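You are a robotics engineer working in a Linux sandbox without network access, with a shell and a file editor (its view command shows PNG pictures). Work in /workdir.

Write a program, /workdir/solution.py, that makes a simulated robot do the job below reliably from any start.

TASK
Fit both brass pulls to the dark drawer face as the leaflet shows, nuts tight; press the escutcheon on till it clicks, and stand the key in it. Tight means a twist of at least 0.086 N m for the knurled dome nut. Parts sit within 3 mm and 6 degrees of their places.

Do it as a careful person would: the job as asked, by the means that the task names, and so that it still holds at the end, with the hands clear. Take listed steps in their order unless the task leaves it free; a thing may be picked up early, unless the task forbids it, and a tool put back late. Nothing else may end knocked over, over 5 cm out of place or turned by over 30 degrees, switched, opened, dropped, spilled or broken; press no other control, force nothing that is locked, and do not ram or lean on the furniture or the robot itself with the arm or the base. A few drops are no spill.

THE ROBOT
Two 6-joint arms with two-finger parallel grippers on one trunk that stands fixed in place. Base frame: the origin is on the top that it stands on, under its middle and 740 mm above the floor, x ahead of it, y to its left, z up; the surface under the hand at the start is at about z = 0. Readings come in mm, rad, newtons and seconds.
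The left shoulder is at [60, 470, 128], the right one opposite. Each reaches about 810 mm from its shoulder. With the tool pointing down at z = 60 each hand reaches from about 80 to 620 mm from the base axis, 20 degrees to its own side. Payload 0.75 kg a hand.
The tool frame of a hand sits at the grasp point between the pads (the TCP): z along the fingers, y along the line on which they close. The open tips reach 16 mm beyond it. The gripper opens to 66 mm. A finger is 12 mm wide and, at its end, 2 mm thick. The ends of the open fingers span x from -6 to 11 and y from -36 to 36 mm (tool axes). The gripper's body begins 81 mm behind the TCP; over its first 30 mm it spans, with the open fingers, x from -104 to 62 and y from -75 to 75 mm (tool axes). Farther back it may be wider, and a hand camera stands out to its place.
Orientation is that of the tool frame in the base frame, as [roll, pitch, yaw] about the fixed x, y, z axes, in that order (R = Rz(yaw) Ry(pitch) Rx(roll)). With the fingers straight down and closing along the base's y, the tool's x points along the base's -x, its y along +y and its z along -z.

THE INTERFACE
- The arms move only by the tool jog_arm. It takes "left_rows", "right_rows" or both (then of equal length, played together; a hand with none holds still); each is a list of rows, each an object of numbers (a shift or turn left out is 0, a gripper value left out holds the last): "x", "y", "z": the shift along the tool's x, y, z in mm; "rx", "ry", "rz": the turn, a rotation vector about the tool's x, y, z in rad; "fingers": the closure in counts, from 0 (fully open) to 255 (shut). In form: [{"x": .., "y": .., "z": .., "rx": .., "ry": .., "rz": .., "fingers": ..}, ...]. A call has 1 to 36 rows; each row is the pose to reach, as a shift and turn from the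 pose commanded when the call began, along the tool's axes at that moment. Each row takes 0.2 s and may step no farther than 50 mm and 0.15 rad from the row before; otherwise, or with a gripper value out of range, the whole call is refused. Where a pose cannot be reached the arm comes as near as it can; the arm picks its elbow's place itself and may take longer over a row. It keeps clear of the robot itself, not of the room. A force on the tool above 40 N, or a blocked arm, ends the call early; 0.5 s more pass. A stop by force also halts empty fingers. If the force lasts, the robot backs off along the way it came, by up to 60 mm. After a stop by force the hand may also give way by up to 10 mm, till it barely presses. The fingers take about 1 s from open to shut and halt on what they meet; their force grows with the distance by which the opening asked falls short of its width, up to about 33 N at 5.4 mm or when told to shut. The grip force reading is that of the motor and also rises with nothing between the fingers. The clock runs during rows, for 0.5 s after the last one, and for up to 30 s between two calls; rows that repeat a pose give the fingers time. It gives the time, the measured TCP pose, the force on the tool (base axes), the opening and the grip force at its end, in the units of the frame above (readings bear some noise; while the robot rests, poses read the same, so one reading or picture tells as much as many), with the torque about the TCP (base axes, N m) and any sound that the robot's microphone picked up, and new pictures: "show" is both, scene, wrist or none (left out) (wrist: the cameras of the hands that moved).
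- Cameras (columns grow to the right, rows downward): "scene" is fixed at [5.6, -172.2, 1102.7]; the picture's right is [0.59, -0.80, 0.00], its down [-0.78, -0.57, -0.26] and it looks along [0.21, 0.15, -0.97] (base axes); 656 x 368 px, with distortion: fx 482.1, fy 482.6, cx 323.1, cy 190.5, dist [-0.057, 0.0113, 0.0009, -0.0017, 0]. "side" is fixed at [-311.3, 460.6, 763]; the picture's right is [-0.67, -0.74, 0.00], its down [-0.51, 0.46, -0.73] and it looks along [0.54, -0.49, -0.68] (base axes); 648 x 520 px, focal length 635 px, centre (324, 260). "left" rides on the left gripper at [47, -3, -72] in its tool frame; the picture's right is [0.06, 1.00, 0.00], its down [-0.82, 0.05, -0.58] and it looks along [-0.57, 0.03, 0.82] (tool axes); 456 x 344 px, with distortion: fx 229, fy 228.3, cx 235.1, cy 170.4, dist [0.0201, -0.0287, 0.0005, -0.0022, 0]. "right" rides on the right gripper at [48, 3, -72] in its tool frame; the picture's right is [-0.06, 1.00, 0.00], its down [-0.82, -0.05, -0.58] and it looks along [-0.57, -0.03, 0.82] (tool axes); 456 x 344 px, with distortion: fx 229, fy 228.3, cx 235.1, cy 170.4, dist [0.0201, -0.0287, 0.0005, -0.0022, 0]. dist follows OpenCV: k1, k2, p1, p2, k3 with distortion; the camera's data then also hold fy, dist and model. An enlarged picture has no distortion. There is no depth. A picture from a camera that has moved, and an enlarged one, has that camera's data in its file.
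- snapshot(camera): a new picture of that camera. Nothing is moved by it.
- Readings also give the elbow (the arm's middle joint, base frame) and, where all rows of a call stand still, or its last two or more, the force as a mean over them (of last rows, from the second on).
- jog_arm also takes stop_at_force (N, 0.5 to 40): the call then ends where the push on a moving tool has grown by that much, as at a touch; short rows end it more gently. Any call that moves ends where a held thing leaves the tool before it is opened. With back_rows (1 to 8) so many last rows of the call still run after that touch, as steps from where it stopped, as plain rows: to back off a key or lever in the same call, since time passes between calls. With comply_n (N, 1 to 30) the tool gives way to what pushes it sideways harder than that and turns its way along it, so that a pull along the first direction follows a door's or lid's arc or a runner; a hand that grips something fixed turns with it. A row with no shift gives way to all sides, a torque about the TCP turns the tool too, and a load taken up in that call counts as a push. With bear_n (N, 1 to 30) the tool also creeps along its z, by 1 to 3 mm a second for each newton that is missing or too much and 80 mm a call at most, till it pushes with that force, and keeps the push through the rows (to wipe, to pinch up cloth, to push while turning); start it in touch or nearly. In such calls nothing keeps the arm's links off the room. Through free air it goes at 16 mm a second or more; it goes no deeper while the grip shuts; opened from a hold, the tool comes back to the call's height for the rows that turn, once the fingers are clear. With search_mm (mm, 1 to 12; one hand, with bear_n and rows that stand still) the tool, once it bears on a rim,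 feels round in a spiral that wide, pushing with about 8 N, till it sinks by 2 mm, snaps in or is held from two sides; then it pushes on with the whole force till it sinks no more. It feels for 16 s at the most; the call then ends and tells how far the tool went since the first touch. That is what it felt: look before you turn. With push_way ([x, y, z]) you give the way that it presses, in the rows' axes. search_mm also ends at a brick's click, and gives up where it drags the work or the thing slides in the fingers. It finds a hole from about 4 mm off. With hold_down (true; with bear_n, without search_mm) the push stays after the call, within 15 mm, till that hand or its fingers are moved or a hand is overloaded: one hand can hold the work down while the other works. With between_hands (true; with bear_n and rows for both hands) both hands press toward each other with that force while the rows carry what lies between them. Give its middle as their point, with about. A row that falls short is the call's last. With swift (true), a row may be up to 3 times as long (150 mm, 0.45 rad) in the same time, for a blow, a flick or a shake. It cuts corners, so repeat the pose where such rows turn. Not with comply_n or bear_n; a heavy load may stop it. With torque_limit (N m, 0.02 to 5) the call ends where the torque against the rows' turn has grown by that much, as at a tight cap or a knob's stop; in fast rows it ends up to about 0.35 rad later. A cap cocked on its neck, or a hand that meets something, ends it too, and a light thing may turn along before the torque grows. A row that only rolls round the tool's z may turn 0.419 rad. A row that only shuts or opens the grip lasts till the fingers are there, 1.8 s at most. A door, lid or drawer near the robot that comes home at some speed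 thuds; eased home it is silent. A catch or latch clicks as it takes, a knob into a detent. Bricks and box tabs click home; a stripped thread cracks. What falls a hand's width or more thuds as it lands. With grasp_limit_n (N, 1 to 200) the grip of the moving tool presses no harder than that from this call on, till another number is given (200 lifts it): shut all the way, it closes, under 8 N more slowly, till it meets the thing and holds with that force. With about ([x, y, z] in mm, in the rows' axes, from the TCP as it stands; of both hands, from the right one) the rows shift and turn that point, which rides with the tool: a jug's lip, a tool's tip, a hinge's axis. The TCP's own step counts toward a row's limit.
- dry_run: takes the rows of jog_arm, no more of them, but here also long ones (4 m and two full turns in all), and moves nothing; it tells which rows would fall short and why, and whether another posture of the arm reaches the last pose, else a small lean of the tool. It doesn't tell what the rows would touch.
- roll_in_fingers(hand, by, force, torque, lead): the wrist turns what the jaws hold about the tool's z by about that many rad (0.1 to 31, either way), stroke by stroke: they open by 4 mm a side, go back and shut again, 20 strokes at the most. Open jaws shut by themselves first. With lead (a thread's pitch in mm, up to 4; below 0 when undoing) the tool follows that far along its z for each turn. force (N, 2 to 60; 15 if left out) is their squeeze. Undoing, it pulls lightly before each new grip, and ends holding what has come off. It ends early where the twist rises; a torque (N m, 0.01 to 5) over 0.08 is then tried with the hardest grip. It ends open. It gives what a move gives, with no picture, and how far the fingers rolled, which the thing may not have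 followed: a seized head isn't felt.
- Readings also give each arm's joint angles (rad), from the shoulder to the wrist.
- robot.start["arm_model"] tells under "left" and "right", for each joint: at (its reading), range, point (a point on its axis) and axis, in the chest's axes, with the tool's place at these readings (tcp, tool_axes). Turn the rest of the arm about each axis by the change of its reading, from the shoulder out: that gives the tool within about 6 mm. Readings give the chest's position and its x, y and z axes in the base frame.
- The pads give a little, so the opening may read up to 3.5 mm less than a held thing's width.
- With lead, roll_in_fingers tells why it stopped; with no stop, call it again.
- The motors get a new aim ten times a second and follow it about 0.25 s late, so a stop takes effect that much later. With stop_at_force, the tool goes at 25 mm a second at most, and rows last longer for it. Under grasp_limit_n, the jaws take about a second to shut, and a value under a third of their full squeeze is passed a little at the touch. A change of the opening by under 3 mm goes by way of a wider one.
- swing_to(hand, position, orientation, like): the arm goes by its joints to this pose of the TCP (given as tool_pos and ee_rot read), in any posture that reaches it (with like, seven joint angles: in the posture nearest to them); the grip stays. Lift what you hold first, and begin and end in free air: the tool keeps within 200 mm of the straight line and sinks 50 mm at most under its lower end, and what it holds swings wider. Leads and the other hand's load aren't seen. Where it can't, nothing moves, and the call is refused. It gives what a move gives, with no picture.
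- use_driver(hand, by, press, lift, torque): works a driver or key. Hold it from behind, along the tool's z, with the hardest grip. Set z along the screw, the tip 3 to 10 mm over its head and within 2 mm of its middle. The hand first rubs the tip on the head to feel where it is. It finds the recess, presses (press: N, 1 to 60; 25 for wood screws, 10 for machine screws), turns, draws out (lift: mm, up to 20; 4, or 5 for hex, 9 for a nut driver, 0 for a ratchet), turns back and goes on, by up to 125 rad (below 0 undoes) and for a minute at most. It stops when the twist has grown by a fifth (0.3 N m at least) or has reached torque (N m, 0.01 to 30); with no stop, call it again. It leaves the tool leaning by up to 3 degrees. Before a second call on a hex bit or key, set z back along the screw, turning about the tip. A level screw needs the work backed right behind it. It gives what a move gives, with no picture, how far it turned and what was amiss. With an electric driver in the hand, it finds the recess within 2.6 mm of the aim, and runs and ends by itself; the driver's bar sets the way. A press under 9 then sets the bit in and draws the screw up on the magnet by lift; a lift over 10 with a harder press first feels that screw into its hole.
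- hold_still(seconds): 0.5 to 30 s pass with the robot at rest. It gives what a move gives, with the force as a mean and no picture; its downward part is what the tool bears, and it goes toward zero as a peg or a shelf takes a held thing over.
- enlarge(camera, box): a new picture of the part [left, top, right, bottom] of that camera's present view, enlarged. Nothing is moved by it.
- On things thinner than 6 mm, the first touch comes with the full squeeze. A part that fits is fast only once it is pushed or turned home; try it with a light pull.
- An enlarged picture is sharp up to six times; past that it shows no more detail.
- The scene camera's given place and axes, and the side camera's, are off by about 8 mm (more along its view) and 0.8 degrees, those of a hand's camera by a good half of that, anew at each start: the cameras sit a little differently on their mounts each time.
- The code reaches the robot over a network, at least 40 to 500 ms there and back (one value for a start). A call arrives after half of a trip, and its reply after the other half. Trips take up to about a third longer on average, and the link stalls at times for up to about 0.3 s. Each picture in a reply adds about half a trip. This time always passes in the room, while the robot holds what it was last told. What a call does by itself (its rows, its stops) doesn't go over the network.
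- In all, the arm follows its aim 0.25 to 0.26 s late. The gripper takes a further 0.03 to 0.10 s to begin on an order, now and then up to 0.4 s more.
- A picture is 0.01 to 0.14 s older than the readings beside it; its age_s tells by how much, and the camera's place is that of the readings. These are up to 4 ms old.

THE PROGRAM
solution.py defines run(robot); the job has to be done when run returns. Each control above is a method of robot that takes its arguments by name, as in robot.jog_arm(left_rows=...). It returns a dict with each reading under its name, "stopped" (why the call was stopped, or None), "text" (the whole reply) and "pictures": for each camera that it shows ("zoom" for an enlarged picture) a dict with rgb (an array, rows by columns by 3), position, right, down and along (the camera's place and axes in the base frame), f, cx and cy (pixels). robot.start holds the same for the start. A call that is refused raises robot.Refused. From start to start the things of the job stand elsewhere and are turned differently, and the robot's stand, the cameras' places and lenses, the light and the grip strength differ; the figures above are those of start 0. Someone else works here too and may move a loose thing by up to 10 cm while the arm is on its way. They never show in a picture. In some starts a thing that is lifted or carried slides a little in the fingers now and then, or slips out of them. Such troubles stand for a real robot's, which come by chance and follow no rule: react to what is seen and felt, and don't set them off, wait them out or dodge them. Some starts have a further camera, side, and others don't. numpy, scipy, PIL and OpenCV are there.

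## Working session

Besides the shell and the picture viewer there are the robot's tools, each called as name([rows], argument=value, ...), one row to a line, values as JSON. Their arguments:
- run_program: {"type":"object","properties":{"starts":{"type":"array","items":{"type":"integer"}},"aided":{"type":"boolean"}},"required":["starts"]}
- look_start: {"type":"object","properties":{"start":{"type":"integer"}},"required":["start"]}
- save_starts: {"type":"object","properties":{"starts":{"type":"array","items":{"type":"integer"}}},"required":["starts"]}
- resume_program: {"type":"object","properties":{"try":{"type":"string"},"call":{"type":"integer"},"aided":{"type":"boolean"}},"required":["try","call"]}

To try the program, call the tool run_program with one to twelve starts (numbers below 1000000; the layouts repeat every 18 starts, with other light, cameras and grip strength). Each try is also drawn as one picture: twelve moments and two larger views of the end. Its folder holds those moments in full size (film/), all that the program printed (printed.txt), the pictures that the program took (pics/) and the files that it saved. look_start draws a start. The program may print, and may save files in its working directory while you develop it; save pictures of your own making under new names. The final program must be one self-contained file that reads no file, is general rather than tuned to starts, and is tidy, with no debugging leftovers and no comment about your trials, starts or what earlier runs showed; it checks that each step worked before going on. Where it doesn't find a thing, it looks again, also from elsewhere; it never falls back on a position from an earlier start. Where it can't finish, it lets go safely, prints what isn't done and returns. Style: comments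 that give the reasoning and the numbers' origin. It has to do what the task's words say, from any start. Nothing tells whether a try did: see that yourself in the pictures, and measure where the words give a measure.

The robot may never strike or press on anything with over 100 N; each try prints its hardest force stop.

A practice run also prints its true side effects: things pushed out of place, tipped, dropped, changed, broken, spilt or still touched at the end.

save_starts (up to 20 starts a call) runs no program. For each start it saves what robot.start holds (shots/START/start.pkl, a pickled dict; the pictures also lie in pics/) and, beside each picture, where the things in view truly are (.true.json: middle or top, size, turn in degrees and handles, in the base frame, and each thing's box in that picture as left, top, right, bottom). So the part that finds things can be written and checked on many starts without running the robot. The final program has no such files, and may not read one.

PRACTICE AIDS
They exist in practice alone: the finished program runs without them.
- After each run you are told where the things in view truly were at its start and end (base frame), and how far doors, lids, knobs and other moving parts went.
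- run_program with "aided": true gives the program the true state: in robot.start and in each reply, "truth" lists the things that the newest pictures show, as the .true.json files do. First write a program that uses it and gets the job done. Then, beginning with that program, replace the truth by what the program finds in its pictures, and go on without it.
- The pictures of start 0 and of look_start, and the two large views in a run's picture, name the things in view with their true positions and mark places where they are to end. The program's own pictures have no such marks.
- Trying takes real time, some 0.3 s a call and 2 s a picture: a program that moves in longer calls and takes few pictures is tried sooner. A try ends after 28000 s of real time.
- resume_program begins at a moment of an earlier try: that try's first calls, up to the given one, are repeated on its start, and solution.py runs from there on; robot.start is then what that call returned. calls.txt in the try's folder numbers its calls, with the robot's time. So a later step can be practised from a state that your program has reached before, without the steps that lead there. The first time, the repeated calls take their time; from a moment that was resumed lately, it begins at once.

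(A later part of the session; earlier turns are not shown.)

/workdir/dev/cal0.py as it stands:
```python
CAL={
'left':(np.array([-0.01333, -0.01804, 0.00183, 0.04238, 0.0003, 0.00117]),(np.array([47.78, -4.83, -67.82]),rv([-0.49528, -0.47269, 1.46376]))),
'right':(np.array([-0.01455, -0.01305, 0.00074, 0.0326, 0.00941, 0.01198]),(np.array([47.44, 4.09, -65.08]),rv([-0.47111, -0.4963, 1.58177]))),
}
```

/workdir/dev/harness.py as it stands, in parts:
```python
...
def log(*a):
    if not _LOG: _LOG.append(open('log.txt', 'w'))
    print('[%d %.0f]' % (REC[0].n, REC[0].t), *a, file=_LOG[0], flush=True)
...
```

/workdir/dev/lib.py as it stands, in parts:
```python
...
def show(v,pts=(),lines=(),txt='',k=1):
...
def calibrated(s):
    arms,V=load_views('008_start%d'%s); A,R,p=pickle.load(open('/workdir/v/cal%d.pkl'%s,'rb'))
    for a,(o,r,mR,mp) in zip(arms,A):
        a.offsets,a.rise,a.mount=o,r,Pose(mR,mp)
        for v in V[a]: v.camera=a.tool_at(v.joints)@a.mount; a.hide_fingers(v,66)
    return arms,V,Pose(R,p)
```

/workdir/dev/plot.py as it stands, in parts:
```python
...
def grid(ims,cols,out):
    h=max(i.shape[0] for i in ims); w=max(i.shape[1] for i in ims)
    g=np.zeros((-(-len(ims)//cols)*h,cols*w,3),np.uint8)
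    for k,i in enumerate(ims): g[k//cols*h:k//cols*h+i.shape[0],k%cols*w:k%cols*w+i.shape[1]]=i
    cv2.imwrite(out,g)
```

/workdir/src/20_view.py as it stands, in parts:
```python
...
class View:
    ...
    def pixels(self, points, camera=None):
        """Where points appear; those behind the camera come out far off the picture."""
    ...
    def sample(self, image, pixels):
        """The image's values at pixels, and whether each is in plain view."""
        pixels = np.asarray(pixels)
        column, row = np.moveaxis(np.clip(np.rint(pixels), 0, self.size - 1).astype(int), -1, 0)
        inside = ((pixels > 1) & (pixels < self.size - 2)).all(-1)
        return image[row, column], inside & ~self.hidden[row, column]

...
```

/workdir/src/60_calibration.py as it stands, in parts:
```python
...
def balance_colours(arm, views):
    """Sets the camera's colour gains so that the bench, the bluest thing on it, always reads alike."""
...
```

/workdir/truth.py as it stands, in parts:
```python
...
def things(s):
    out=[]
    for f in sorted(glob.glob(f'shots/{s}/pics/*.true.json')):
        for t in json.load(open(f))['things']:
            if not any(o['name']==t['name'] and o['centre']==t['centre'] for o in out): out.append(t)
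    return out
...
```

```bash
cd /workdir && cat dev/harness.py dev/build.py dev/lib.py dev/res.py dev/plot.py dev/t13.py dev/x2.py dev/xlib.py dev/x3.py truth.py; python truth.py | head -60
```

```text
# ======== development only ========
import pickle, time, traceback, sys, base64, zlib
np.set_printoptions(precision=2, suppress=True, linewidth=170)
class Rec:
    """Records every reply; pictures go in as PNG."""
    def __init__(s, robot):
        s._r = robot; s.start = robot.start; s.Refused = robot.Refused; s._f = open('rec.pkl', 'wb'); s.n = 0; s.t = 0
        s._put('start', {}, robot.start)
    def _put(s, name, kw, r):
        r = dict(r)
        if r.get('pictures'):
            r['pictures'] = {k: dict(p, rgb=cv2.imencode('.png', p['rgb'], [cv2.IMWRITE_PNG_COMPRESSION, 1])[1]) for k, p in r['pictures'].items()}
        s.t = r.get('time_s', s.t)
        pickle.dump((name, kw, r), s._f); s._f.flush()
    def __getattr__(s, name):
        def call(**kw):
            r = s.last = getattr(s._r, name)(**kw); s.n += 1; s._put(name, kw, r); return r
        return call
REC = [None]; _LOG = []; _DATA = []
def log(*a):
    if not _LOG: _LOG.append(open('log.txt', 'w'))
    print('[%d %.0f]' % (REC[0].n, REC[0].t), *a, file=_LOG[0], flush=True)
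def keep(tag, **kw):
    if not _DATA: _DATA.append(open('data.pkl', 'wb'))
    pickle.dump(dict(kw, tag=tag, n=REC[0].n), _DATA[0]); _DATA[0].flush()
_follow = Arm.follow
def _follow_logged(s, path, **kw):
    q0 = s.q; learned = s.learned.copy()
    try: _follow(s, path, **kw)
    finally: keep('follow', arm=s.name, q0=q0, path=np.array(path), aim=s.aim, q=s.q, learned=learned, kw=kw, F=s.reply[s.name + '_contact_force'], T=s.reply[s.name + '_torque'])
Arm.follow = _follow_logged
# build.py [extra dev files...] -> solution.py ; with no args builds the final program
import sys,glob
s=''.join(open(f).read() for f in sorted(glob.glob('/workdir/src/*.py')))
if len(sys.argv)>1:
    for f in ['dev/harness.py']+sys.argv[1:]: s+='\n'+open('/workdir/'+f).read()
open('/workdir/solution.py','w').write(s); compile(s,'solution.py','exec'); print(len(s.splitlines()),'lines')
import sys,glob,pickle,warnings; sys.path.insert(0,'/workdir/dev')
for _f in sorted(glob.glob('/workdir/src/*.py')): exec(compile(open(_f).read(),_f,'exec'))
from plot import plot,grid
np.set_printoptions(precision=2,suppress=True,linewidth=170)
def show(v,pts=(),lines=(),txt='',k=1):
    im=np.clip(v.rgb,0,255).astype(np.uint8)[:,:,::-1].copy()
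    im[v.hidden]=im[v.hidden]//2+np.uint8([40,0,0])
    if k!=1: im=cv2.resize(im,None,fx=k,fy=k,interpolation=cv2.INTER_CUBIC)
    C=[(0,255,0),(255,0,255),(255,255,0),(0,0,255)]
    for n,P in enumerate(pts):
        for p in np.asarray(P).reshape(-1,2): cv2.circle(im,tuple(np.int32((p*k+(k-1)/2)*16).tolist()),10,C[n%4],-1,cv2.LINE_AA,4)
    for P in lines: cv2.polylines(im,[np.int32((np.asarray(P)*k+(k-1)/2)*16)],False,(0,0,255),1,cv2.LINE_AA,4)
    cv2.putText(im,txt,(3,14),0,.45,(0,255,0),1); return im
def stream(f):
    out=[]
    with open(f,'rb') as h:
        while True:
            try: out.append(pickle.load(h))
            except EOFError: return out
def unpack(r):
    r=dict(r)
    if r.get('pictures'): r['pictures']={k:dict(p,rgb=cv2.imdecode(p['rgb'],1)) for k,p in r['pictures'].items()}
    return r
class Fake:
    def __init__(s,start): s.start=start
def shot(n): return pickle.load(open('/workdir/shots/%d/start.pkl'%n,'rb'))
def load_views(run,CAMQ=True):
    R=stream('/workdir/runs/%s/rec.pkl'%run); D=stream('/workdir/runs/%s/data.pkl'%run); st=unpack(R[0][2])
    arms=[Arm(Fake(st),h) for h in('left','right')]; out={a:[] for a in arms}
    for d in D:
        if d['tag']=='view':
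            a=arms[d['arm']=='right']; p=list(unpack(R[d['n']][2])['pictures'].values())[0]
            if CAMQ:
                M=Pose(turn((-.4902,-.4612,1.4594) if a.side>0 else (-.4696,-.4979,1.5742)),(47.47,-a.side*2.85,-71.7))
                d['q']=backward((Pose(orthonormal(np.c_[p['right'],p['down'],p['along']]),p['position'])@M.inverse()).moved(-a.shoulder))
            v=View(p,a.tool_at(d['q'])@a.mount,d['q']); v.what=d['what']; a.hide_fingers(v,66); out[a].append(v)
    return arms,out
def calibrated(s):
    arms,V=load_views('008_start%d'%s); A,R,p=pickle.load(open('/workdir/v/cal%d.pkl'%s,'rb'))
    for a,(o,r,mR,mp) in zip(arms,A):
        a.offsets,a.rise,a.mount=o,r,Pose(mR,mp)
        for v in V[a]: v.camera=a.tool_at(v.joints)@a.mount; a.hide_fingers(v,66)
    return arms,V,Pose(R,p)
def resumed(robot):
    st=dict(robot.start); st['arm_model']={'left':{'point':[None,[60,470,0]]},'right':{'point':[None,[60,-470,0]]}}
    st['pictures']={h:robot.snapshot(camera=h)['pictures'][h] for h in('left','right')}
    robot.start=st; return robot
def preset_n(robot,key):
    n,p,yaw,A=CAL8[key]
    arms=[Arm(robot,h) for h in('left','right')]
    for a,(o,r,R,t) in zip(arms,A):
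        a.offsets=np.array(o); a.rise=r; a.mount=Pose(orthonormal(np.array(R)),t)
        a.given_mount.R=turn((-.4902,-.4612,1.4594) if a.side>0 else (-.4696,-.4979,1.5742))
    return n,arms,level(*p,yaw)
def tr(r,name,near):
    T=[t for t in r.get('truth',[]) if name in t['name']] if isinstance(r.get('truth'),list) else [t for t in (r.get('truth') or {}).get('things',[]) if name in t['name']]
    T.sort(key=lambda t:length(np.subtract(t['centre'],near)))
    return {k:T[0][k] for k in('centre','yaw','tilt')} if T else None
def extra(r):
    return ' | '.join(l for l in r['text'].split('\n') if not l.startswith(('left','right','time_s','chest','truth')))[:300]
def roll(a,angle,step=.4,rest=1,**kw):
    n=int(np.ceil(abs(angle)/step)); rows=[{'rz':angle*(k+1)/n} for k in range(n)]; rows+=rows[-1:]*rest
    a.read(a.robot.jog_arm(**{a.name+'_rows':rows},**kw)); a.aim=a.aim.copy(); a.aim[5]+=angle
    if a.reply['stopped']: a.aim=a.q.copy()
import numpy as np, cv2
COL=[(200,0,0),(0,140,0),(0,0,220),(0,140,200),(180,0,180),(0,0,0)]
def plot(series,title='',w=420,h=260):
    im=np.full((h,w,3),255,np.uint8)
    xs=np.concatenate([s[0] for s in series]); ys=np.concatenate([s[1] for s in series])
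    x0,x1,y0,y1=xs.min(),xs.max()+1e-9,ys.min(),ys.max()+1e-9
    for k,(x,y) in enumerate(series):
        P=np.c_[35+(np.asarray(x)-x0)/(x1-x0)*(w-45),h-20-(np.asarray(y)-y0)/(y1-y0)*(h-40)].astype(np.int32)
        cv2.polylines(im,[P],False,COL[k%6],1,cv2.LINE_AA)
        for p in P: cv2.circle(im,tuple(map(int,p)),2,COL[k%6],-1)
    for t,o in ((title,(60,12)),('%.3g'%y1,(0,24)),('%.3g'%y0,(0,h-20)),('%.3g'%x0,(30,h-4)),('%.3g'%x1,(w-45,h-4))): cv2.putText(im,t,o,0,.4,(0,0,0),1)
    return im
def grid(ims,cols,out):
    h=max(i.shape[0] for i in ims); w=max(i.shape[1] for i in ims)
    g=np.zeros((-(-len(ims)//cols)*h,cols*w,3),np.uint8)
    for k,i in enumerate(ims): g[k//cols*h:k//cols*h+i.shape[0],k%cols*w:k%cols*w+i.shape[1]]=i
    cv2.imwrite(out,g)
from lib import *
from truth import things
import time
ims=[]
for s in (0,7,10):
    arms,V,face=calibrated(s); S=[]
    for a in arms:
        W=[v for v in V[a] if v.what=='survey']; balance_colours(a,W); S+=W
    t=time.time(); room=Room(arms); room.chart(S,face); room.furnish([]); print(time.time()-t)
    im=np.zeros(room.x.shape+(3,),np.uint8); im[...,2]=np.clip(room.close*.8+(room.close>0)*40,0,255); im[...,1]=np.clip(room.wide*.5+(room.wide>0)*40,0,255); im[...,0]=room.bare*120
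    L=[t for t in things(s) if 'leaflet' in t['name']][0]; c=level(*L['centre'],np.radians(L['yaw']))(np.c_[rectangle(-210,210,-96,96),np.zeros(4)])
    cv2.polylines(im,[np.int32(((c[:,:2]-room.LOW)/2.5)[:,::-1])],True,(255,255,255))
    ims.append(im[::-1,::-1][:400].copy())
# coverage
SV=[(0,230,260,25),(75,230,260,25),(98,295,240,12),(60,320,240,12),(15,330,240,12),(8,460,210,10),(40,470,210,10),(70,450,210,10)]
cnt=np.zeros(room.x.shape)
for a in arms:
    v=V[a][0]
    for p in SV:
        P=fanned(a,*p); v.camera=P@a.mount; ok=v.sample(v.hidden,v.pixels(room.cells))[1]&(np.linalg.norm(room.cells-v.camera.p,axis=-1)<480); cnt+=ok; print(p,a.solve(P),room.travel_margin(a,a.solve(P)))
im=cv2.applyColorMap(np.uint8(cnt*50),cv2.COLORMAP_JET)
for s in range(18):
    for t in things(s):
        if 'brass ' in t['name'] or 'nut' in t['name']: cv2.circle(im,tuple(np.int32(((np.array(t['centre'][:2])-room.LOW)/2.5)[::-1]).tolist()),2,(255,255,255),-1)
ims.append(im[::-1,::-1][:400].copy())
grid(ims,2,'v/a.png')
def ring_of(*sizes):
    return [np.array([s*np.cos(k*2.1),s*np.sin(k*2.1),0]) for k,s in enumerate(sizes)]
def small(R,kind,at,stud,z,offs,top,zt):
    pose=locate(R,kind,level(*at)); held=pick(R,kind,pose,tipgrip(pose((0,0,zt)),0,0 if kind is NUT else 2),34)
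    goal=roundgoal(R,held,stud+UP*z,np.pi/2); R.move((goal@held.inverse()).raised(65-z)); held=inhand(R,kind,held)
    held=probe(R,kind,held,goal,offs,top,clear=45-top-z+21); return held,roundgoal(R,held,stud+UP*z,np.pi/2)
def screw(R,held,goal):
    g=goal@held.inverse(); R.move(g.raised(8),step=12); R.settle(g,held.p,2.5); R.sink(10,held.p); log('nut on',R.tool(held.p)-goal.p)
    for k in range(4):
        r=R.robot.roll_in_fingers(hand=R.name,by=12.,force=15.,torque=0.12,lead=0.8); R.read(r); log(r['text'].replace('\n',' | ')[-700:]); log(R.tool(held.p)-goal.p,R.q)
        see(R,goal.p,45,what='nut')
    R.aim=R.q; R.move(R.tool.raised(60),free=False); see(R,goal.p,70,what='nut'); R.anchor()
def run(robot):
    robot=REC[0]=Rec(robot); n,(L,R),face=preset(robot)
    for a in(L,R): a.anchor(); a.move(polar(a,15,330,240,0))
    if n==0:
        pose=locate(L,PLATE,level(264,273,19,-1.57))
        held=pick(L,PLATE,pose,tipgrip(pose((0,2,-1.5)),pose.yaw),66)
        goal=face@Pose(p=(-104,4,0)); L.move((goal@held.inverse()).raised(60)); held=inhand(L,PLATE,held)
        held=probe(L,PLATE,held,goal,ring_of(0,1,1.5,2),21,clear=25); place(L,PLATE,held,goal,21,66); L.move(L.tool.raised(90)); see(L,goal.p,130,what='done')
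        pose=locate(L,BAIL,level(182,193,4)); yaw=wrap(pose.yaw*2+1.5)/2-.75
        held=pick(L,BAIL,pose,tipgrip(pose((0,-38,-3.3)),yaw),24)
        goal=face@Pose(p=(-104,4,4)); g=goal@held.inverse(); log('bail',L.reaches(g)); L.move(g.raised(70)); held=inhand(L,BAIL,held)
        place(L,BAIL,held,goal,4,18); L.move(L.tool.raised(90)); see(L,goal.p,130,what='done'); L.move(polar(L,15,330,240,0))
        stud=face(STUDS[1])
        held,goal=small(R,COLLAR,(232,-111,0),stud,2,[],19,5.5); place(R,COLLAR,held,goal,19,30); R.move(R.tool.raised(70)); see(R,goal.p,70,what='done')
        held,goal=small(R,NUT,(181,-108,0),stud,21,[],0,.7); screw(R,held,goal)
    if n==7:
        stud=face(STUDS[2])
        held,goal=small(R,COLLAR,(213,-170,0),stud,0,ring_of(0,.6,1,1.5,2),21,5.5); place(R,COLLAR,held,goal,21,30); R.move(R.tool.raised(70)); see(R,goal.p,70,what='done')
        held,goal=small(R,NUT,(195,-277,0),stud,21,ring_of(0,.6,1,1.5,2),0,.7); screw(R,held,goal)
    if n==10:
        pose=locate(R,ESCUTCHEON,level(296,-280,9)); yaw=pose.yaw+np.pi
        held=pick(R,ESCUTCHEON,pose,tipgrip(pose((0,2,-.7)),yaw),58)
        goal=face@Pose(p=KEYHOLE); R.move((goal@held.inverse()).raised(60)); held=inhand(R,ESCUTCHEON,held)
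        held=probe(R,ESCUTCHEON,held,goal,ring_of(0,1,1.5),5.5,push=8,clear=25); place(R,ESCUTCHEON,held,goal,5.5,58); R.move(R.tool.raised(30)); see(R,goal.p,70,what='done')
        R.grip(14); g=tipgrip(goal((0,0,1.6)),0); tip=np.array([3.2,0,TIPS]); R.move(g.raised(10)); R.settle(g,tip,6)
        for d in(2,0,-3,-6,-10,-15,-20,-30,-40):
            R.move(g.raised(d),step=5,free=False); log('press',d,R.tool(tip)-g(tip),R.reply['right_contact_force'],R.reply['text'].split('chest')[-1][-150:].replace('\n','|') if 'click' in R.reply['text'] else '')
            if 'click' in R.reply['text']: break
        R.move(g.raised(40)); see(R,goal.p,70,what='done'); R.grip(30)
        key=level(362,-356,11,-1.57); R.move(tipgrip((362,-356,130)))
        for y in(-60,60): R.move(sight(R,key((0,0,45)),170,0,0)@Pose(p=(0,y,0))); see(R,key((0,0,45)),90,what='key')
        tool=tipgrip(key((0,0,BOW_MIDDLE-9))); R.move(tool.raised(45)); see(R,key((0,0,45)),70,what='key'); R.settle(tool,tip,45,within=.6); R.move(tool,step=5); R.grip(0); log('key gap',R.gap)
        R.move(tool.raised(35),step=4,free=False); R.move(tool.raised(70)); see(R,R.tool((0,0,30)),70,what='keyhand')
        R.move(tipgrip((250,-200,170))); see(R,R.tool((0,0,30)),70,what='keyhand')
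        held=tool.inverse()@key; g=goal.raised(1.6)@held.inverse(); R.move(g.raised(40)); see(R,R.tool((0,0,35)),70,what='keyhand'); R.move(g.raised(5),step=8); see(R,goal.p,50,what='keyhand')
        R.settle(g,held.p,2.5); R.sink(8,held.p); log('key',R.tool(held.p)-goal.p); R.move(g.raised(-25),step=4,free=False); log('key',R.tool(held.p)-goal.p); see(R,goal.p,70,what='keyhand')
def polar(a,hd,r,z,t):
    P=turn(UP*-a.side*np.radians(hd)); return Pose(P@turn(Y_AXIS*np.radians(t))@DOWN,a.shoulder*[1,1,0]+P@[r,0,z])
def sight(arm,P,dist,yaw,tilt,off=0.26):
    R=turn(UP*yaw)@turn(Y_AXIS*tilt)@DOWN
    return Pose(R,P-R@(arm.mount.p+dist*np.array([-np.sin(off),0,np.cos(off)])))
def P3(p): return '%s y%.1f t%.1f'%(p.p,p.yaw*57.3,p.tilt*57.3)
def see(a,*args,what=''):
    v=a.look(*args); keep('view',arm=a.name,q=a.q,what=what,gap=a.gap); return v
def locate(a,kind,pose,yaw=0,dist=170):
    P=pose(kind.middle); s=sight(a,P,dist,yaw,0); V=[]
    a.move(Pose(a.tool.R,[*a.tool.p[:2],max(a.tool.p[2],130)]))
    for y in(-35,35): a.move(s@Pose(p=(0,y,0))); V.append(see(a,P,125,what='look'))
    if not kind.round: sc,_,pose=identify(V,P,[kind])
    else:
        for w in(6,3,1): pose=fit_edges(kind,pose,[edges_near(kind,pose,v,w) for v in V],[4,4,3,1e-3,1e-3,1e-3],[w/2,w/4,w/8])
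    log('located',kind.name,P3(pose),'%.2f'%agreement(kind,pose,V)); return pose
def tipgrip(point,yaw=0,x=3.2):
    R=turn(UP*yaw)@DOWN; return Pose(R,np.array(point,float)-R@(x,0,TIPS))
def inhand(a,kind,held,tilt=.03):
    v=see(a,(a.tool@held)(kind.middle),kind.size*1.3,what='hand'); pose=a.tool@held
    for w in(4,2,1): pose=fit_edges(kind,pose,[edges_near(kind,pose,v,w)],[2,2,.7,tilt,tilt,1e-3 if kind.round else .05],[w/2,w/4,w/8])
    h=a.tool.inverse()@pose; d=held.inverse()@h
    log(' inhand',kind.name,'moved',d.p,turn_of(d.R)*57.3,'at',h.p,'agree %.2f'%agreement(kind,pose,[v]),'gap',a.gap); return h
def pick(a,kind,pose,tool,opening):
    a.grip(opening); a.move(Pose(tool.R,[*tool.p[:2],max(a.tool.p[2],tool.p[2]+40)]),tool.raised(25))
    tip=np.array([3,0,TIPS]); a.move(tool.raised(12),step=6)
    m=a.settle(tool,tip,12,within=.6); a.move(tool.raised(2),step=4); m=a.settle(tool,tip,1.5,within=.6); a.sink(a.tool(tip)[2]-tool(tip)[2],tip)
    log('pick err',a.tool(tip)-tool(tip)); held=a.tool.inverse()@pose
    a.grip(0); log(' shut gap',a.gap,'force',a.reply[a.name+'_gripper_force'],'err',a.tool(tip)-tool(tip))
    a.move(Pose(tool.R,tool.p+UP*12),step=6); a.move(Pose(tool.R,[*tool.p[:2],115])); return inhand(a,kind,held)
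def probe(a,kind,held,goal,offsets,top,push=12,clear=45):
    """goal: part pose seated; top: height above seat at which it first touches"""
    for off in offsets:
        g=goal.raised(top).moved(off)@held.inverse(); pt=held.p
        a.move(g.raised(8),step=12); n=REC[0].n; m=a.settle(g,pt,2.5); n=REC[0].n-n; e0=a.tool(pt)-goal.raised(top).p
        a.sink(2.5+push/2,pt); e1=a.tool(pt)-goal.raised(top).p
        a.sink(push,pt); e2=a.tool(pt)-goal.raised(top).p
        log('probe',off[:2],'settle %.2f in %d'%(m,n),e0,'->',e1,'->',e2,'F',a.reply[a.name+'_contact_force'])
        see(a,a.tool(pt),kind.size*1.5,what='probe')
        a.move(Pose(g.R,[*a.tool.p[:2],g.p[2]+6]),step=4,free=False); a.move(g.raised(clear)); held=inhand(a,kind,held)
    return held
def place(a,kind,held,goal,top,opening,push=5):
    g=goal.raised(top)@held.inverse(); pt=held.p
    a.move(g.raised(8),step=12); m=a.settle(g,pt,2.5); a.sink(7,pt); log('place %.2f'%m,a.tool(pt)-goal.p)
    if top>5: a.move((goal@held.inverse()).raised(1),step=4,free=False); log('  down',a.tool(pt)-goal.p)
    a.sink(push,pt); log('  seated',a.tool(pt)-goal.p,a.reply[a.name+'_contact_force'])
    a.move(a.tool,free=False); a.grip(opening)
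def roundgoal(a,held,at,yaw):
    R=turn(UP*yaw)@DOWN; R=aligning(R@held.R[:,2],UP)@R; return Pose(R@held.R,at)
def run(robot):
    robot=REC[0]=Rec(robot); resumed(robot); n,(L,R),face=preset_n(robot,342); R.bias=np.array([-.2,-.27,.9]); R.read(robot.start)
    top=face(STUDS[1])+(.3,2.3,21); tip=np.array([0,0,TIPS])
    def st(what):
        r=R.reply; t=tr(r,'nut',top)
        log(what,R.tool(tip)-top,'q5 %.3f'%R.q[5],'T',r['right_torque'][2],'gap',R.gap,t and list(t.values()),'sum %.0f'%(t and (t['yaw']+R.q[5]*57.3)%360 or 0),extra(r))
    see(L,top,45)
    for k in range(15):
        roll(R,.15,.15); st('roll')
    R.grip(24); st('open'); roll(R,-3); st('wound')
    r=robot.roll_in_fingers(hand='right',by=2.,force=30.,torque=0.15); R.read(r); st('rif')
    r=robot.roll_in_fingers(hand='right',by=2.,force=30.,torque=0.25); R.read(r); st('rif')
import json,glob
def things(s):
    out=[]
    for f in sorted(glob.glob(f'shots/{s}/pics/*.true.json')):
        for t in json.load(open(f))['things']:
            if not any(o['name']==t['name'] and o['centre']==t['centre'] for o in out): out.append(t)
    return out
if __name__=='__main__':
    for s in range(18):
        T=things(s)
        print('--',s)
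        for n in ['brass backplate','brass bail','brass pivot collar','knurled dome nut','brass escutcheon','steel drawer key','brasses leaflet']:
            print('  ',n.split()[-1][:6],' '.join('(%d,%d,%d%s%s)'%(*t['centre'], '' if n.split()[-1] in('collar','nut') else ' y%d'%t['yaw'],' t%d'%t['tilt'] if t['tilt'] else '') for t in T if t['name']==n),end=' |')
        print()
-- 0
   backpl (264,273,22 y-91) (344,230,22 y-106) |   bail (182,193,3 y118 t3) (193,348,3 y79 t3) |   collar (232,-111,6) (338,-319,15) (433,-373,6) (321,-469,15) |   nut (379,-87,7) (181,-108,7) (119,-166,7) (197,-527,7) |   escutc (289,-384,10 y-112) |   key (363,-456,41 y-90 t4) |   leafle (553,-115,133 y-87) |
-- 1
   backpl (277,423,22 y-89) (371,423,22 y-94) |   bail (369,302,11 y160 t9) (183,288,3 y-179 t3) |   collar (408,133,6) (138,42,6) (72,-275,6) (434,-300,6) |   nut (207,132,7) (336,-221,16) (242,160,7) (277,-242,16) |   escutc (356,-161,20 y-96) |   key (363,-256,41 y-90 t4) |   leafle (569,110,133 y-93) |
-- 2
   backpl (233,416,22 y-80) (307,435,22 y-90) |   bail (125,94,3 y9 t3) (347,310,12 y52 t3) |   collar (419,-211,6) (335,-129,6) (75,-294,6) (130,-46,6) |   nut (126,-175,7) (248,-196,16) (335,-389,7 t90) (193,45,7) |   escutc (311,-214,20 y-87) |   key (313,-306,41 y-90 t4) |   leafle (473,32,133 y-86) |
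-- 3
   backpl (285,384,21 y-94 t21) (357,385,22 y-90) |   bail (172,221,3 y-171 t3) (437,331,9 y83 t16) |   collar (293,-256,15) (176,-355,6) (209,-219,8 t90) (204,-381,8 t90) |   nut (491,-426,7) (396,-41,7) (117,-53,7) (195,-170,7) |   escutc (364,-283,19 y-83 t22) |   key (363,-356,41 y-90 t4) |   leafle (556,-53,133 y-91) |
-- 4
   backpl (272,385,22 y-90) (347,365,22 y-83) |   bail (353,222,18 y126 t26) (176,335,3 y-17 t3) |   collar (141,-58,6) (178,-342,6) (91,-92,6) (184,-260,6) |   nut (384,77,7) (475,-216,7) (294,-351,16) (110,-271,7) |   escutc (311,-265,10 y-94) |   key (363,-356,41 y-90 t4) |   leafle (535,40,133 y-97) |
-- 5
   backpl (222,371,22 y-99) (326,370,19 y-84 t17) |   bail (147,175,3 y-165 t3) (330,234,17 y-78 t18) |   collar (213,-253,15) (195,-476,6) (236,-357,15) (341,-97,6) |   nut (334,-53,7) (192,-20,7) (348,-190,7) (147,-196,7) |   escutc (311,-252,20 y-80) |   key (313,-356,41 y-90 t4) |   leafle (496,-2,133 y-96) |
-- 6
   backpl (275,436,22 y-95) (357,435,22 y-90) |   bail (361,308,22 y23 t5) (188,298,3 y-104 t3) |   collar (163,-267,6) (479,-243,6) (208,-98,6) (435,-323,6) |   nut (258,-216,16) (122,-146,7) (195,-210,7) (208,-171,7 t90) |   escutc (309,-231,10 y-71) |   key (363,-306,41 y-90 t4) |   leafle (504,27,133 y-91) |
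-- 7
   backpl (272,285,22 y-90) (369,271,21 y-85 t22) |   bail (168,32,3 y64 t3) (190,286,7 y-6 t9) |   collar (391,-99,6) (213,-170,6) (294,-368,15) (315,-428,15) |   nut (37,-330,7) (195,-277,7) (541,-407,7) (475,-457,7) |   escutc (362,-350,20 y-95) |   key (363,-456,41 y-90 t4) |   leafle (563,-97,133 y-83) |
-- 8
   backpl (273,373,22 y-87) (381,368,19 y-85 t15) |   bail (161,65,3 y67 t3) (178,193,3 y-169 t3) |   collar (290,-372,15) (308,-189,6) (193,-414,6) (497,-290,6) |   nut (240,-70,7) (375,-68,7) (174,-335,7) (163,-198,7) |   escutc (291,-301,10 y-117) |   key (363,-356,41 y-90 t4) |   leafle (535,-9,133 y-86) |
-- 9
   backpl (222,435,22 y-90) (303,421,22 y-103) |   bail (200,268,15 y131 t25) (107,293,3 y91 t3) |   collar (184,129,6) (378,-330,6) (31,-273,6) (239,-426,6) |   nut (134,-174,7) (60,-122,7) (347,-12,7) (176,-158,16) |   escutc (243,-249,10 y-92) |   key (313,-306,41 y-90 t4) |   leafle (494,44,133 y-85) |
-- 10
   backpl (269,370,22 y-91) (354,371,22 y-83) |   bail (179,64,3 y169 t3) (182,300,3 y129 t3) |   collar (401,-268,15) (232,-3,6) (431,-185,6) (72,-205,6) |   nut (124,-292,7) (132,-19,7) (381,-32,7) (354,-463,7) |   escutc (296,-280,10 y-125) |   key (363,-356,41 y-90 t4) |   leafle (579,60,133 y-91) |
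-- 11
   backpl (275,420,22 y-94) (366,417,22 y-82) |   bail (193,65,3 y-32 t3) (343,247,9 y7 t16) |   collar (235,-3,6) (407,-441,6) (96,-16,6) (322,-416,6) |   nut (414,-10,7) (476,-322,7) (120,-355,7) (193,-101,7) |   escutc (283,-220,10 y-56) |   key (363,-306,41 y-90 t4) |   leafle (581,56,133 y-84) |
-- 12
   backpl (287,468,21 y-92 t20) (367,467,22 y-95) |   bail (210,180,3 y-80 t3) (227,344,15 y-36 t16) |   collar (213,7,6) (98,-208,6) (162,-350,6) (497,-252,6) |   nut (409,63,7) (277,-98,7) (75,-58,7) (399,21,7) |   escutc (358,-208,10 y-92) |   key (363,-256,41 y-90 t4) |   leafle (557,113,133 y-84) |
-- 13
   backpl (286,371,21 y-92 t21) (379,371,19 y-89 t16) |   bail (370,244,12 y131 t3) (198,389,3 y-90 t3) |   collar (427,-16,6) (432,-64,6) (212,-221,8 t90) (137,-180,6) |   nut (189,-280,7) (274,-380,16) (101,-334,7) (228,-37,7) |   escutc (304,-319,10 y-82) |   key (363,-356,41 y-90 t4) |   leafle (583,-89,133 y-85) |
-- 14
   backpl (272,385,22 y-90) (357,385,22 y-90) |   bail (369,232,12 y60 t3) (186,353,6 y-151 t8) |   collar (459,-231,6) (383,-15,6) (386,-61,6) (246,-425,6) |   nut (184,-289,7) (171,-107,7) (460,-420,7) (313,-322,16) |   escutc (302,-267,10 y-95) |   key (363,-356,41 y-90 t4) |   leafle (562,27,133 y-93) |
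-- 15
   backpl (272,435,22 y-90) (349,412,22 y-81) |   bail (166,53,3 y-26 t3) (183,306,3 y20 t3) |   collar (241,-24,6) (457,-231,6) (431,-277,6) (150,-130,6) |   nut (391,126,7) (322,-399,7) (296,-140,7 t90) (228,-92,7) |   escutc (279,-231,14 y-120 t13) |   key (363,-306,41 y-90 t4) |   leafle (549,42,133 y-100) |
-- 16
   backpl (222,485,22 y-90) (321,482,21 y-97 t21) |   bail (353,346,16 y-155 t9) (137,310,3 y100 t3) |   collar (313,-377,6) (148,58,6) (271,-331,6 t180) (112,-205,6) |   nut (93,64,7) (167,16,7) (143,-158,7) (389,-27,7) |   escutc (247,-168,10 y-75) |   key (313,-256,41 y-90 t4) |   leafle (532,151,133 y-89) |
-- 17
   backpl (222,335,22 y-90) (321,324,21 y-80 t20) |   bail (317,170,17 y-62 t19) (138,53,3 y-44 t3) |   collar (257,-332,15) (206,-309,15) (389,-316,6) (361,-156,6) |   nut (365,-230,7) (210,-356,16) (138,-90,7) (132,-193,7) |   escutc (312,-318,20 y-78) |   key (313,-406,41 y-90 t4) |   leafle (510,-20,133 y-92) |
```

View /workdir/start0/pics/000_scene.png

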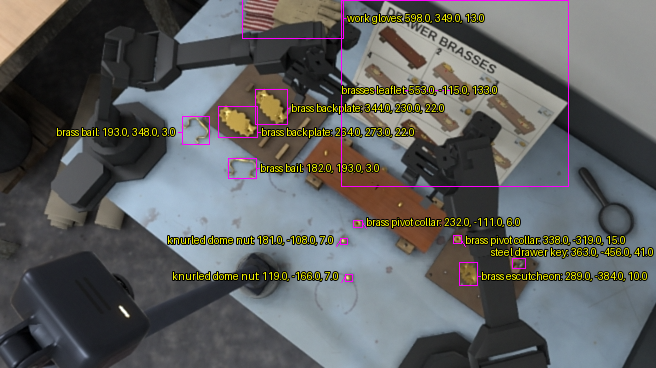

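View /workdir/start0/pics/000_side.png

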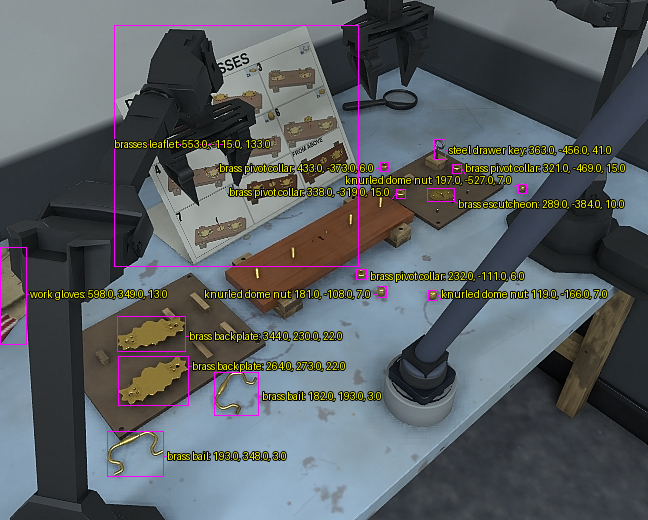

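```bash
cd /workdir && cat dev/x1.py dev/t12.py; python - <<'E'
from truth import things
for s in (0,1,2,16):
    print(s,[(t['name'],t['centre'],t.get('size'),t['yaw']) for t in things(s) if not any(k in t['name'] for k in('collar','nut','bail','backplate'))])
E
ls runs; ls runs/008_start0 runs/009_start10; ls runs/009_start10/pics | tail -20
```

```text
SURVEY=[(-5,190,260,16),(75,180,260,16),(100,310,240,12),(60,320,240,12),(15,330,240,12),(8,460,210,10),(40,470,210,10),(70,450,210,10)]
def polar(a,hd,r,z,t):
    P=turn(UP*-a.side*np.radians(hd)); return Pose(P@turn(Y_AXIS*np.radians(t))@DOWN,a.shoulder*[1,1,0]+P@[r,0,z])
def sight(arm,P,dist,yaw,tilt,off=0.26):
    R=turn(UP*yaw)@turn(Y_AXIS*tilt)@DOWN
    return Pose(R,P-R@(arm.mount.p+dist*np.array([-np.sin(off),0,np.cos(off)])))
def run(robot):
    robot=REC[0]=Rec(robot)
    arms=[Arm(robot,n) for n in('left','right')]; views={a:[] for a in arms}; fingers={}
    for a in arms: a.anchor(); a.move(polar(a,*SURVEY[0]))
    for a in arms:
        for s in SURVEY:
            a.move(polar(a,*s)); views[a].append(a.look()); keep('view',arm=a.name,q=a.q,what='survey')
        a.move(polar(a,*SURVEY[0]))
        fingers[a]=fit_mount(a,views[a])
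    face=rough_face(views[arms[0]]+views[arms[1]]); log(face.p,face.yaw)
    face,err=calibrate(arms,views,fingers,face,[None]); log(face.p,face.yaw,err,[a.offsets*57.3 for a in arms])
    for a in arms:
        a.move(polar(a,50,330,240,12))
        P=face((-a.side*104,0,10))
        rng=np.random.default_rng(1)
        for yaw,tilt,dist in [(0,.25,200),(0,-.3,170),(.8,0,200),(1.57,.25,260),(1.57,-.25,170),(2.4,0,200),(1.57,0,170),(0,0,170),(-.8,.1,260),(-1.57,.2,190),(-1.57,-.25,240),(0,.1,280)]:
            p=sight(a,P,dist,-a.side*yaw,tilt)
            if not a.reaches(p): log('skip',a.name,yaw,tilt,dist); continue
            a.move(p); views[a].append(a.look()); keep('view',arm=a.name,q=a.q,what='face')
            a.look(P,130); keep('view',arm=a.name,q=a.q,what='zoom')
        a.move(polar(a,50,330,240,12),polar(a,*SURVEY[0]))
    face,err=calibrate(arms,views,fingers,face,[None,6,4,3,2]); log(face.p,face.yaw,err,[a.offsets*57.3 for a in arms])
from lib import *
from truth import things
def balance(views):
    P=np.stack(np.meshgrid(np.arange(-20,700,10.),np.arange(-550,551,10.),[0.]),-1).reshape(-1,3)
    C=np.concatenate([c[ok] for c,ok in (v.sample(v.rgb,v.pixels(P)) for v in views)]); C=C[C.mean(1)>70]
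    C=C/C[:,1:2]; C=C[C[:,2]-C[:,0]>np.percentile(C[:,2]-C[:,0],50)]
    return np.median(C,0)
ims=[]
for s in (0,7,10):
    arms,V,face=calibrated(s)
    for a in arms:
        S=[v for v in V[a] if v.what=='survey']; b=balance(S); print(s,a.name,b.round(3).tolist())
        for v in S: v.sort_colours(np.array([.9,1,1.1])/b)
        for v in S[1:5:3]:
            im=show(v); m=np.zeros_like(im); m[v.bench]=(160,100,60); m[v.brown]=(30,60,100); m[v.red]=(0,0,200); m[v.grey]=(130,130,130); m[v.brass]=(0,255,255); m[v.hidden]=0; ims.append(cv2.resize(m,None,fx=.75,fy=.75,interpolation=cv2.INTER_AREA))
grid(ims,4,'v/a.png')
0 [('steel drawer key', [363.0, -456.0, 41.0], [5.0, 26.0, 59.0], -90.0), ('brass escutcheon', [289.0, -384.0, 10.0], [46.0, 37.0, 2.0], -112.0), ('brasses leaflet', [553.0, -115.0, 133.0], [420.0, 193.0, 265.0], -87.0), ('work gloves', [598.0, 349.0, 13.0], [270.0, 161.0, 26.0], -70.0)]
1 [('steel drawer key', [363.0, -256.0, 41.0], [5.0, 26.0, 59.0], -90.0), ('brass escutcheon', [356.0, -161.0, 20.0], [46.0, 37.0, 2.0], -96.0), ('brasses leaflet', [569.0, 110.0, 133.0], [420.0, 193.0, 265.0], -93.0)]
2 [('steel drawer key', [313.0, -306.0, 41.0], [5.0, 26.0, 59.0], -90.0), ('brass escutcheon', [311.0, -214.0, 20.0], [46.0, 37.0, 2.0], -87.0), ('brasses leaflet', [473.0, 32.0, 133.0], [420.0, 193.0, 265.0], -86.0), ('work gloves', [548.0, 499.0, 13.0], [270.0, 161.0, 26.0], -70.0)]
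16 [('steel drawer key', [313.0, -256.0, 41.0], [5.0, 26.0, 59.0], -90.0), ('brass escutcheon', [247.0, -168.0, 10.0], [46.0, 37.0, 2.0], -75.0), ('magnifying glass', [580.0, -360.0, 9.0], [190.0, 83.0, 18.0], -115.0), ('brasses leaflet', [532.0, 151.0, 133.0], [420.0, 193.0, 265.0], -89.0)]
002_start0
003_start0
004_start0
004_start10
004_start4
005_start0
006_start0
007_start0
008_start0
008_start10
008_start16
008_start7
009_start0
009_start10
009_start7
010_start0
011_start0
012_start0
runs/008_start0:
calls.txt
data.pkl
film
film.png
log.txt
pics
printed.txt
rec.pkl
solution.py

runs/009_start10:
calls.txt
data.pkl
film
film.png
log.txt
pics
printed.txt
rec.pkl
solution.py
011_zoom.json
011_zoom.png
026_zoom.json
026_zoom.png
028_zoom.json
028_zoom.png
039_zoom.json
039_zoom.png
043_zoom.json
043_zoom.png
057_zoom.json
057_zoom.png
061_zoom.json
061_zoom.png
075_zoom.json
075_zoom.png
079_zoom.json
079_zoom.png
098_zoom.json
098_zoom.png
```

```bash
cd /workdir && cat > dev/t14.py <<'E'
from lib import *
from truth import things
ims=[]
for s in (0,7,10):
    arms,V,face=calibrated(s); a=arms[1]
    S=[v for v in V[a] if v.what=='survey']; balance_colours(a,S)
    K=np.array([t for t in things(s) if 'key' in t['name']][0]['centre'])
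    n=0
    for v in S:
        c=v.pixels(K)
        if not v.sample(v.hidden,c)[1] or n>=3: continue
        n+=1
        im=show(v); m=np.zeros_like(im); m[v.bench]=(160,100,60); m[v.brown]=(30,60,100); m[v.red]=(0,0,200); m[v.grey]=(130,130,130); m[v.brass]=(0,255,255); m[v.hidden]=0
        for I in(im,m): ims.append(cv2.resize(cv2.getRectSubPix(I,(70,70),tuple(c)),None,fx=3,fy=3,interpolation=cv2.INTER_NEAREST))
grid(ims,6,'v/a.png')
E
python dev/t14.py; python - <<'E'
import sys; sys.path.insert(0,'dev')
from lib import *
L=pickle.load(open('runs/007_start0/log.pkl','rb')); print(type(L),len(L)); 
print([ (l.get('tag'),l.get('what')) if isinstance(l,dict) else l[0] for l in L][:80])
E
```

```text
<class 'list'> 73
[('plate', None), ('plate', None), ('plate', None), ('plate', None), ('plate', None), ('plate', None), ('plate', None), ('plate', None), ('bail', None), ('bail', None), ('bail', None), ('bail', None), ('bail', None), ('bail', None), ('fing', None), ('fing', None), ('fing', None), ('fing', None), ('fing', None), ('fing', None), ('fing', None), ('fing', None), ('fing', None), ('fing', None), ('studsL', None), ('studsL', None), ('studsL', None), ('studsL', None), ('studsL', None), ('studsL', None), ('keyhole', None), ('keyhole', None), ('keyhole', None), ('keyhole', None), ('keyhole', None), ('keyhole', None), ('studsR', None), ('studsR', None), ('studsR', None), ('studsR', None), ('studsR', None), ('studsR', None), ('collar', None), ('nut', None), ('collar', None), ('nut', None), ('collar', None), ('nut', None), ('fing', None), ('fing', None), ('fing', None), ('fing', None), ('fing', None), ('fing', None), ('fing', None), ('fing', None), ('fing', None), ('fing', None), ('esc', None), ('esc', None), ('esc', None), ('esc', None), ('esc', None), ('esc', None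), ('key', None), ('key', None), ('key', None), ('key', None), ('key', None), ('key', None), ('key', None), ('key', None), ('model', None)]
```

View /workdir/v/a.png

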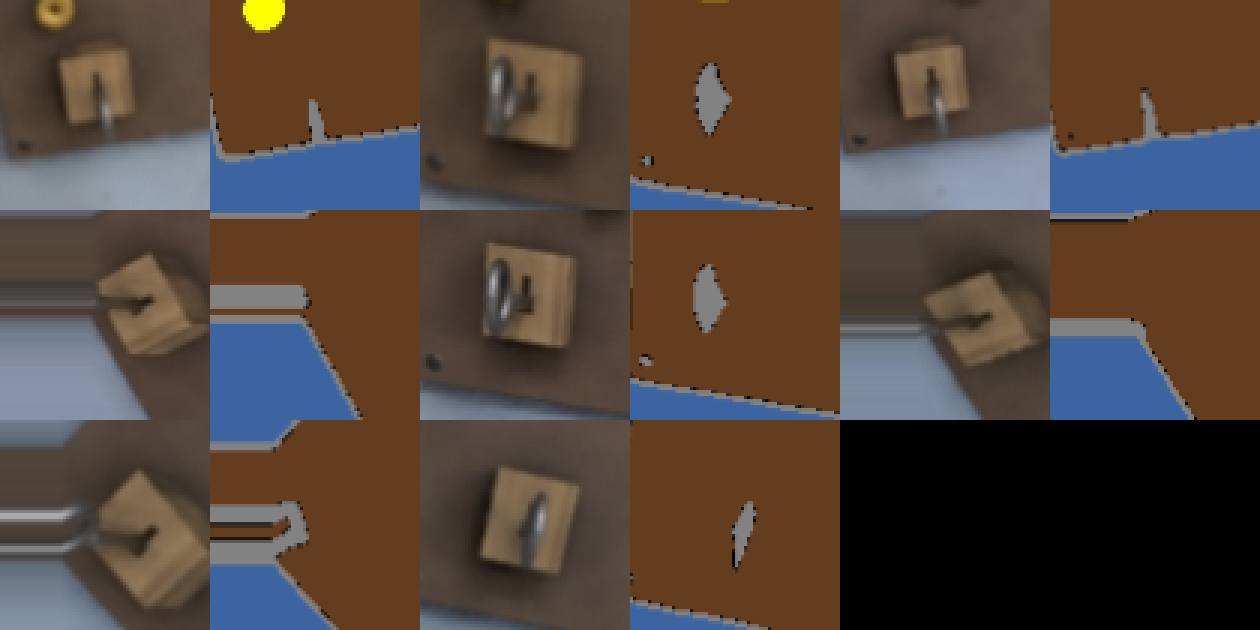

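```bash
cd /workdir && cat dev/geo.py | head -30; cat > dev/t15.py <<'E'
from lib import *
L=pickle.load(open('runs/007_start0/log.pkl','rb'))
ims=[]
for l in L:
    if l['tag']=='key':
        print(l.keys()); p=l.get('pic') or l.get('p'); ims.append(p['rgb'][:,:,::-1].copy())
grid(ims,3,'v/a.png')
E
python dev/t15.py
```

```text
import sys; sys.path.insert(0,'dev')
exec(open('dev/core0.py').read()); exec(open('dev/cal0.py').read())
from plot import *
from scipy.optimize import least_squares
np.set_printoptions(precision=2,suppress=True,linewidth=170)
class V:
    def __init__(s,p,C,R):
        s.p=p; s.rgb=p['rgb']; s.C=C; s.R=R; s.K=np.array([[p['f'],0,p['cx']-.5],[0,p.get('fy',p['f']),p['cy']-.5],[0,0,1]]); s.D=np.array(p.get('dist',[0]*5),float)
    def px(s,P):
        P=np.asarray(P,float); Y=(P.reshape(-1,3)-s.C)@s.R; x=Y[:,0]/Y[:,2]; y=Y[:,1]/Y[:,2]; r=np.minimum(x*x+y*y,2); k1,k2,p1,p2,_=s.D; g=1+k1*r+k2*r*r
        o=np.c_[s.K[0,0]*(x*g+2*p1*x*y+p2*(r+2*x*x))+s.K[0,2],s.K[1,1]*(y*g+p1*(r+2*y*y)+2*p2*x*y)+s.K[1,2]]; o[Y[:,2]<5]=-1e4
        return o.reshape(P.shape[:-1]+(2,))
    def ray(s,uv):
        n=cv2.undistortPoints(np.asarray(uv,float).reshape(-1,1,2),s.K,s.D).reshape(-1,2); r=np.c_[n,np.ones(len(n))]@s.R.T; return r/np.linalg.norm(r,axis=1)[:,None]
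    def hit(s,uv,z):
        r=s.ray(uv); return s.C+r*((z-s.C[2])/r[:,2])[:,None]
    def ortho(s,o,ex,ey,w,h,k):
        i,j=np.mgrid[0:int(h*k),0:int(w*k)]; P=np.array(o)+(j[...,None]/k-w/2)*np.array(ex)+(i[...,None]/k-h/2)*np.array(ey)
        return cv2.remap(s.rgb,s.px(P).astype(np.float32),None,cv2.INTER_CUBIC)
M0=pickle.load(open('shots/0/start.pkl','rb'))
def view7(p):
    c=CAL[p['hand']][1]; return V(p,p['p']+p['R']@c[0],p['R']@c[1])
def view4(p):
    h=p['hand']; m=M0['arm_model'][h]; q=ik(m,p['p'],p['R'],p['q'][JJ]); a,B=fk(m,q+CAL[h][0])[:2]; c=CAL[h][1]; return V(p,a+B@c[0],B@c[1])
L7=pickle.load(open('runs/007_start0/log.pkl','rb')); L4=[p for p in pickle.load(open('runs/004_start0/log.pkl','rb')) if p['tag']=='cal']
def tri(obs):
    A=np.zeros((3,3));b=np.zeros(3)
    for v,uv in obs:
        r=v.ray([uv])[0]; M=np.eye(3)-np.outer(r,r); A+=M;b+=M@v.C
    x=np.linalg.solve(A,b); return x,[round(float(np.linalg.norm(np.cross(x-v.C,v.ray([uv])[0]))),2) for v,uv in obs]
dict_keys(['position', 'right', 'down', 'along', 'f', 'cx', 'cy', 'fy', 'dist', 'model', 'age_s', 'rgb', 'tag', 'hand', 'p', 'R', 'q', 'gap', 'F', 'box'])Traceback (most recent call last):
  File "/workdir/dev/t15.py", line 6, in <module>
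    print(l.keys()); p=l.get('pic') or l.get('p'); ims.append(p['rgb'][:,:,::-1].copy())
                                                              ~^^^^^^^
IndexError: only integers, slices (`:`), ellipsis (`...`), numpy.newaxis (`None`) and integer or boolean arrays are valid indices
```

View /workdir/v/a.png

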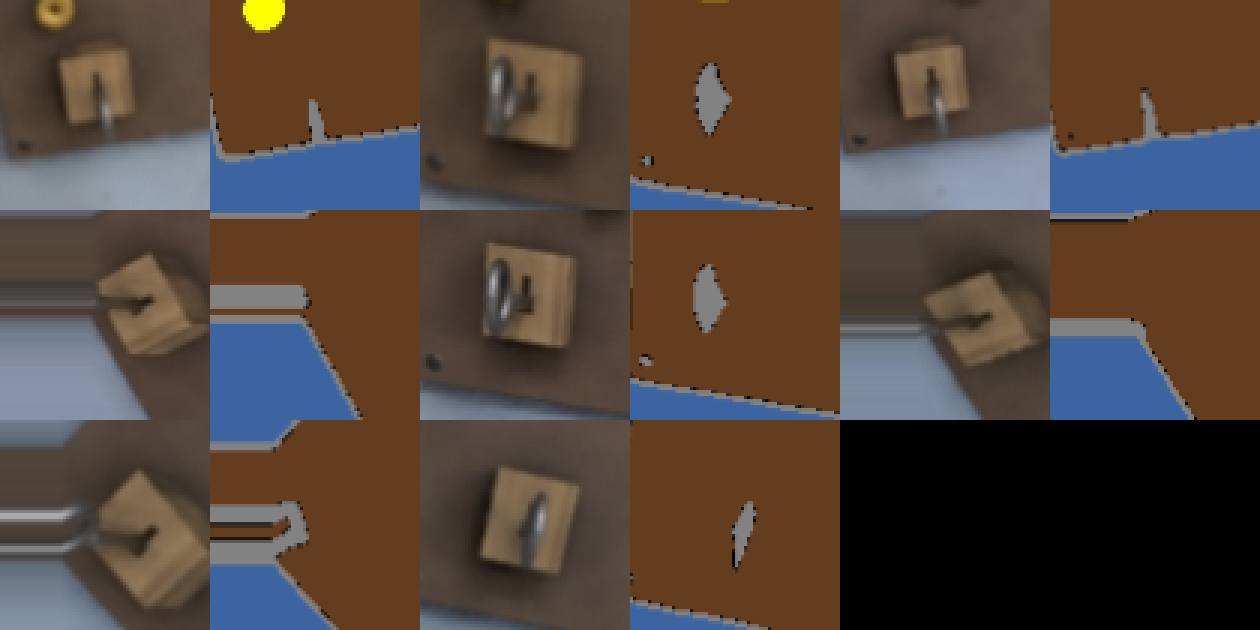

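```bash
cd /workdir && cat > dev/t15.py <<'E'
from lib import *
L=pickle.load(open('runs/007_start0/log.pkl','rb'))
ims=[l['rgb'][:,:,::-1].copy() for l in L if l['tag']=='key']
grid([cv2.resize(i,None,fx=.7,fy=.7,interpolation=cv2.INTER_AREA) for i in ims],4,'v/a.png')
E
python dev/t15.py
```

```text
(no output)
```

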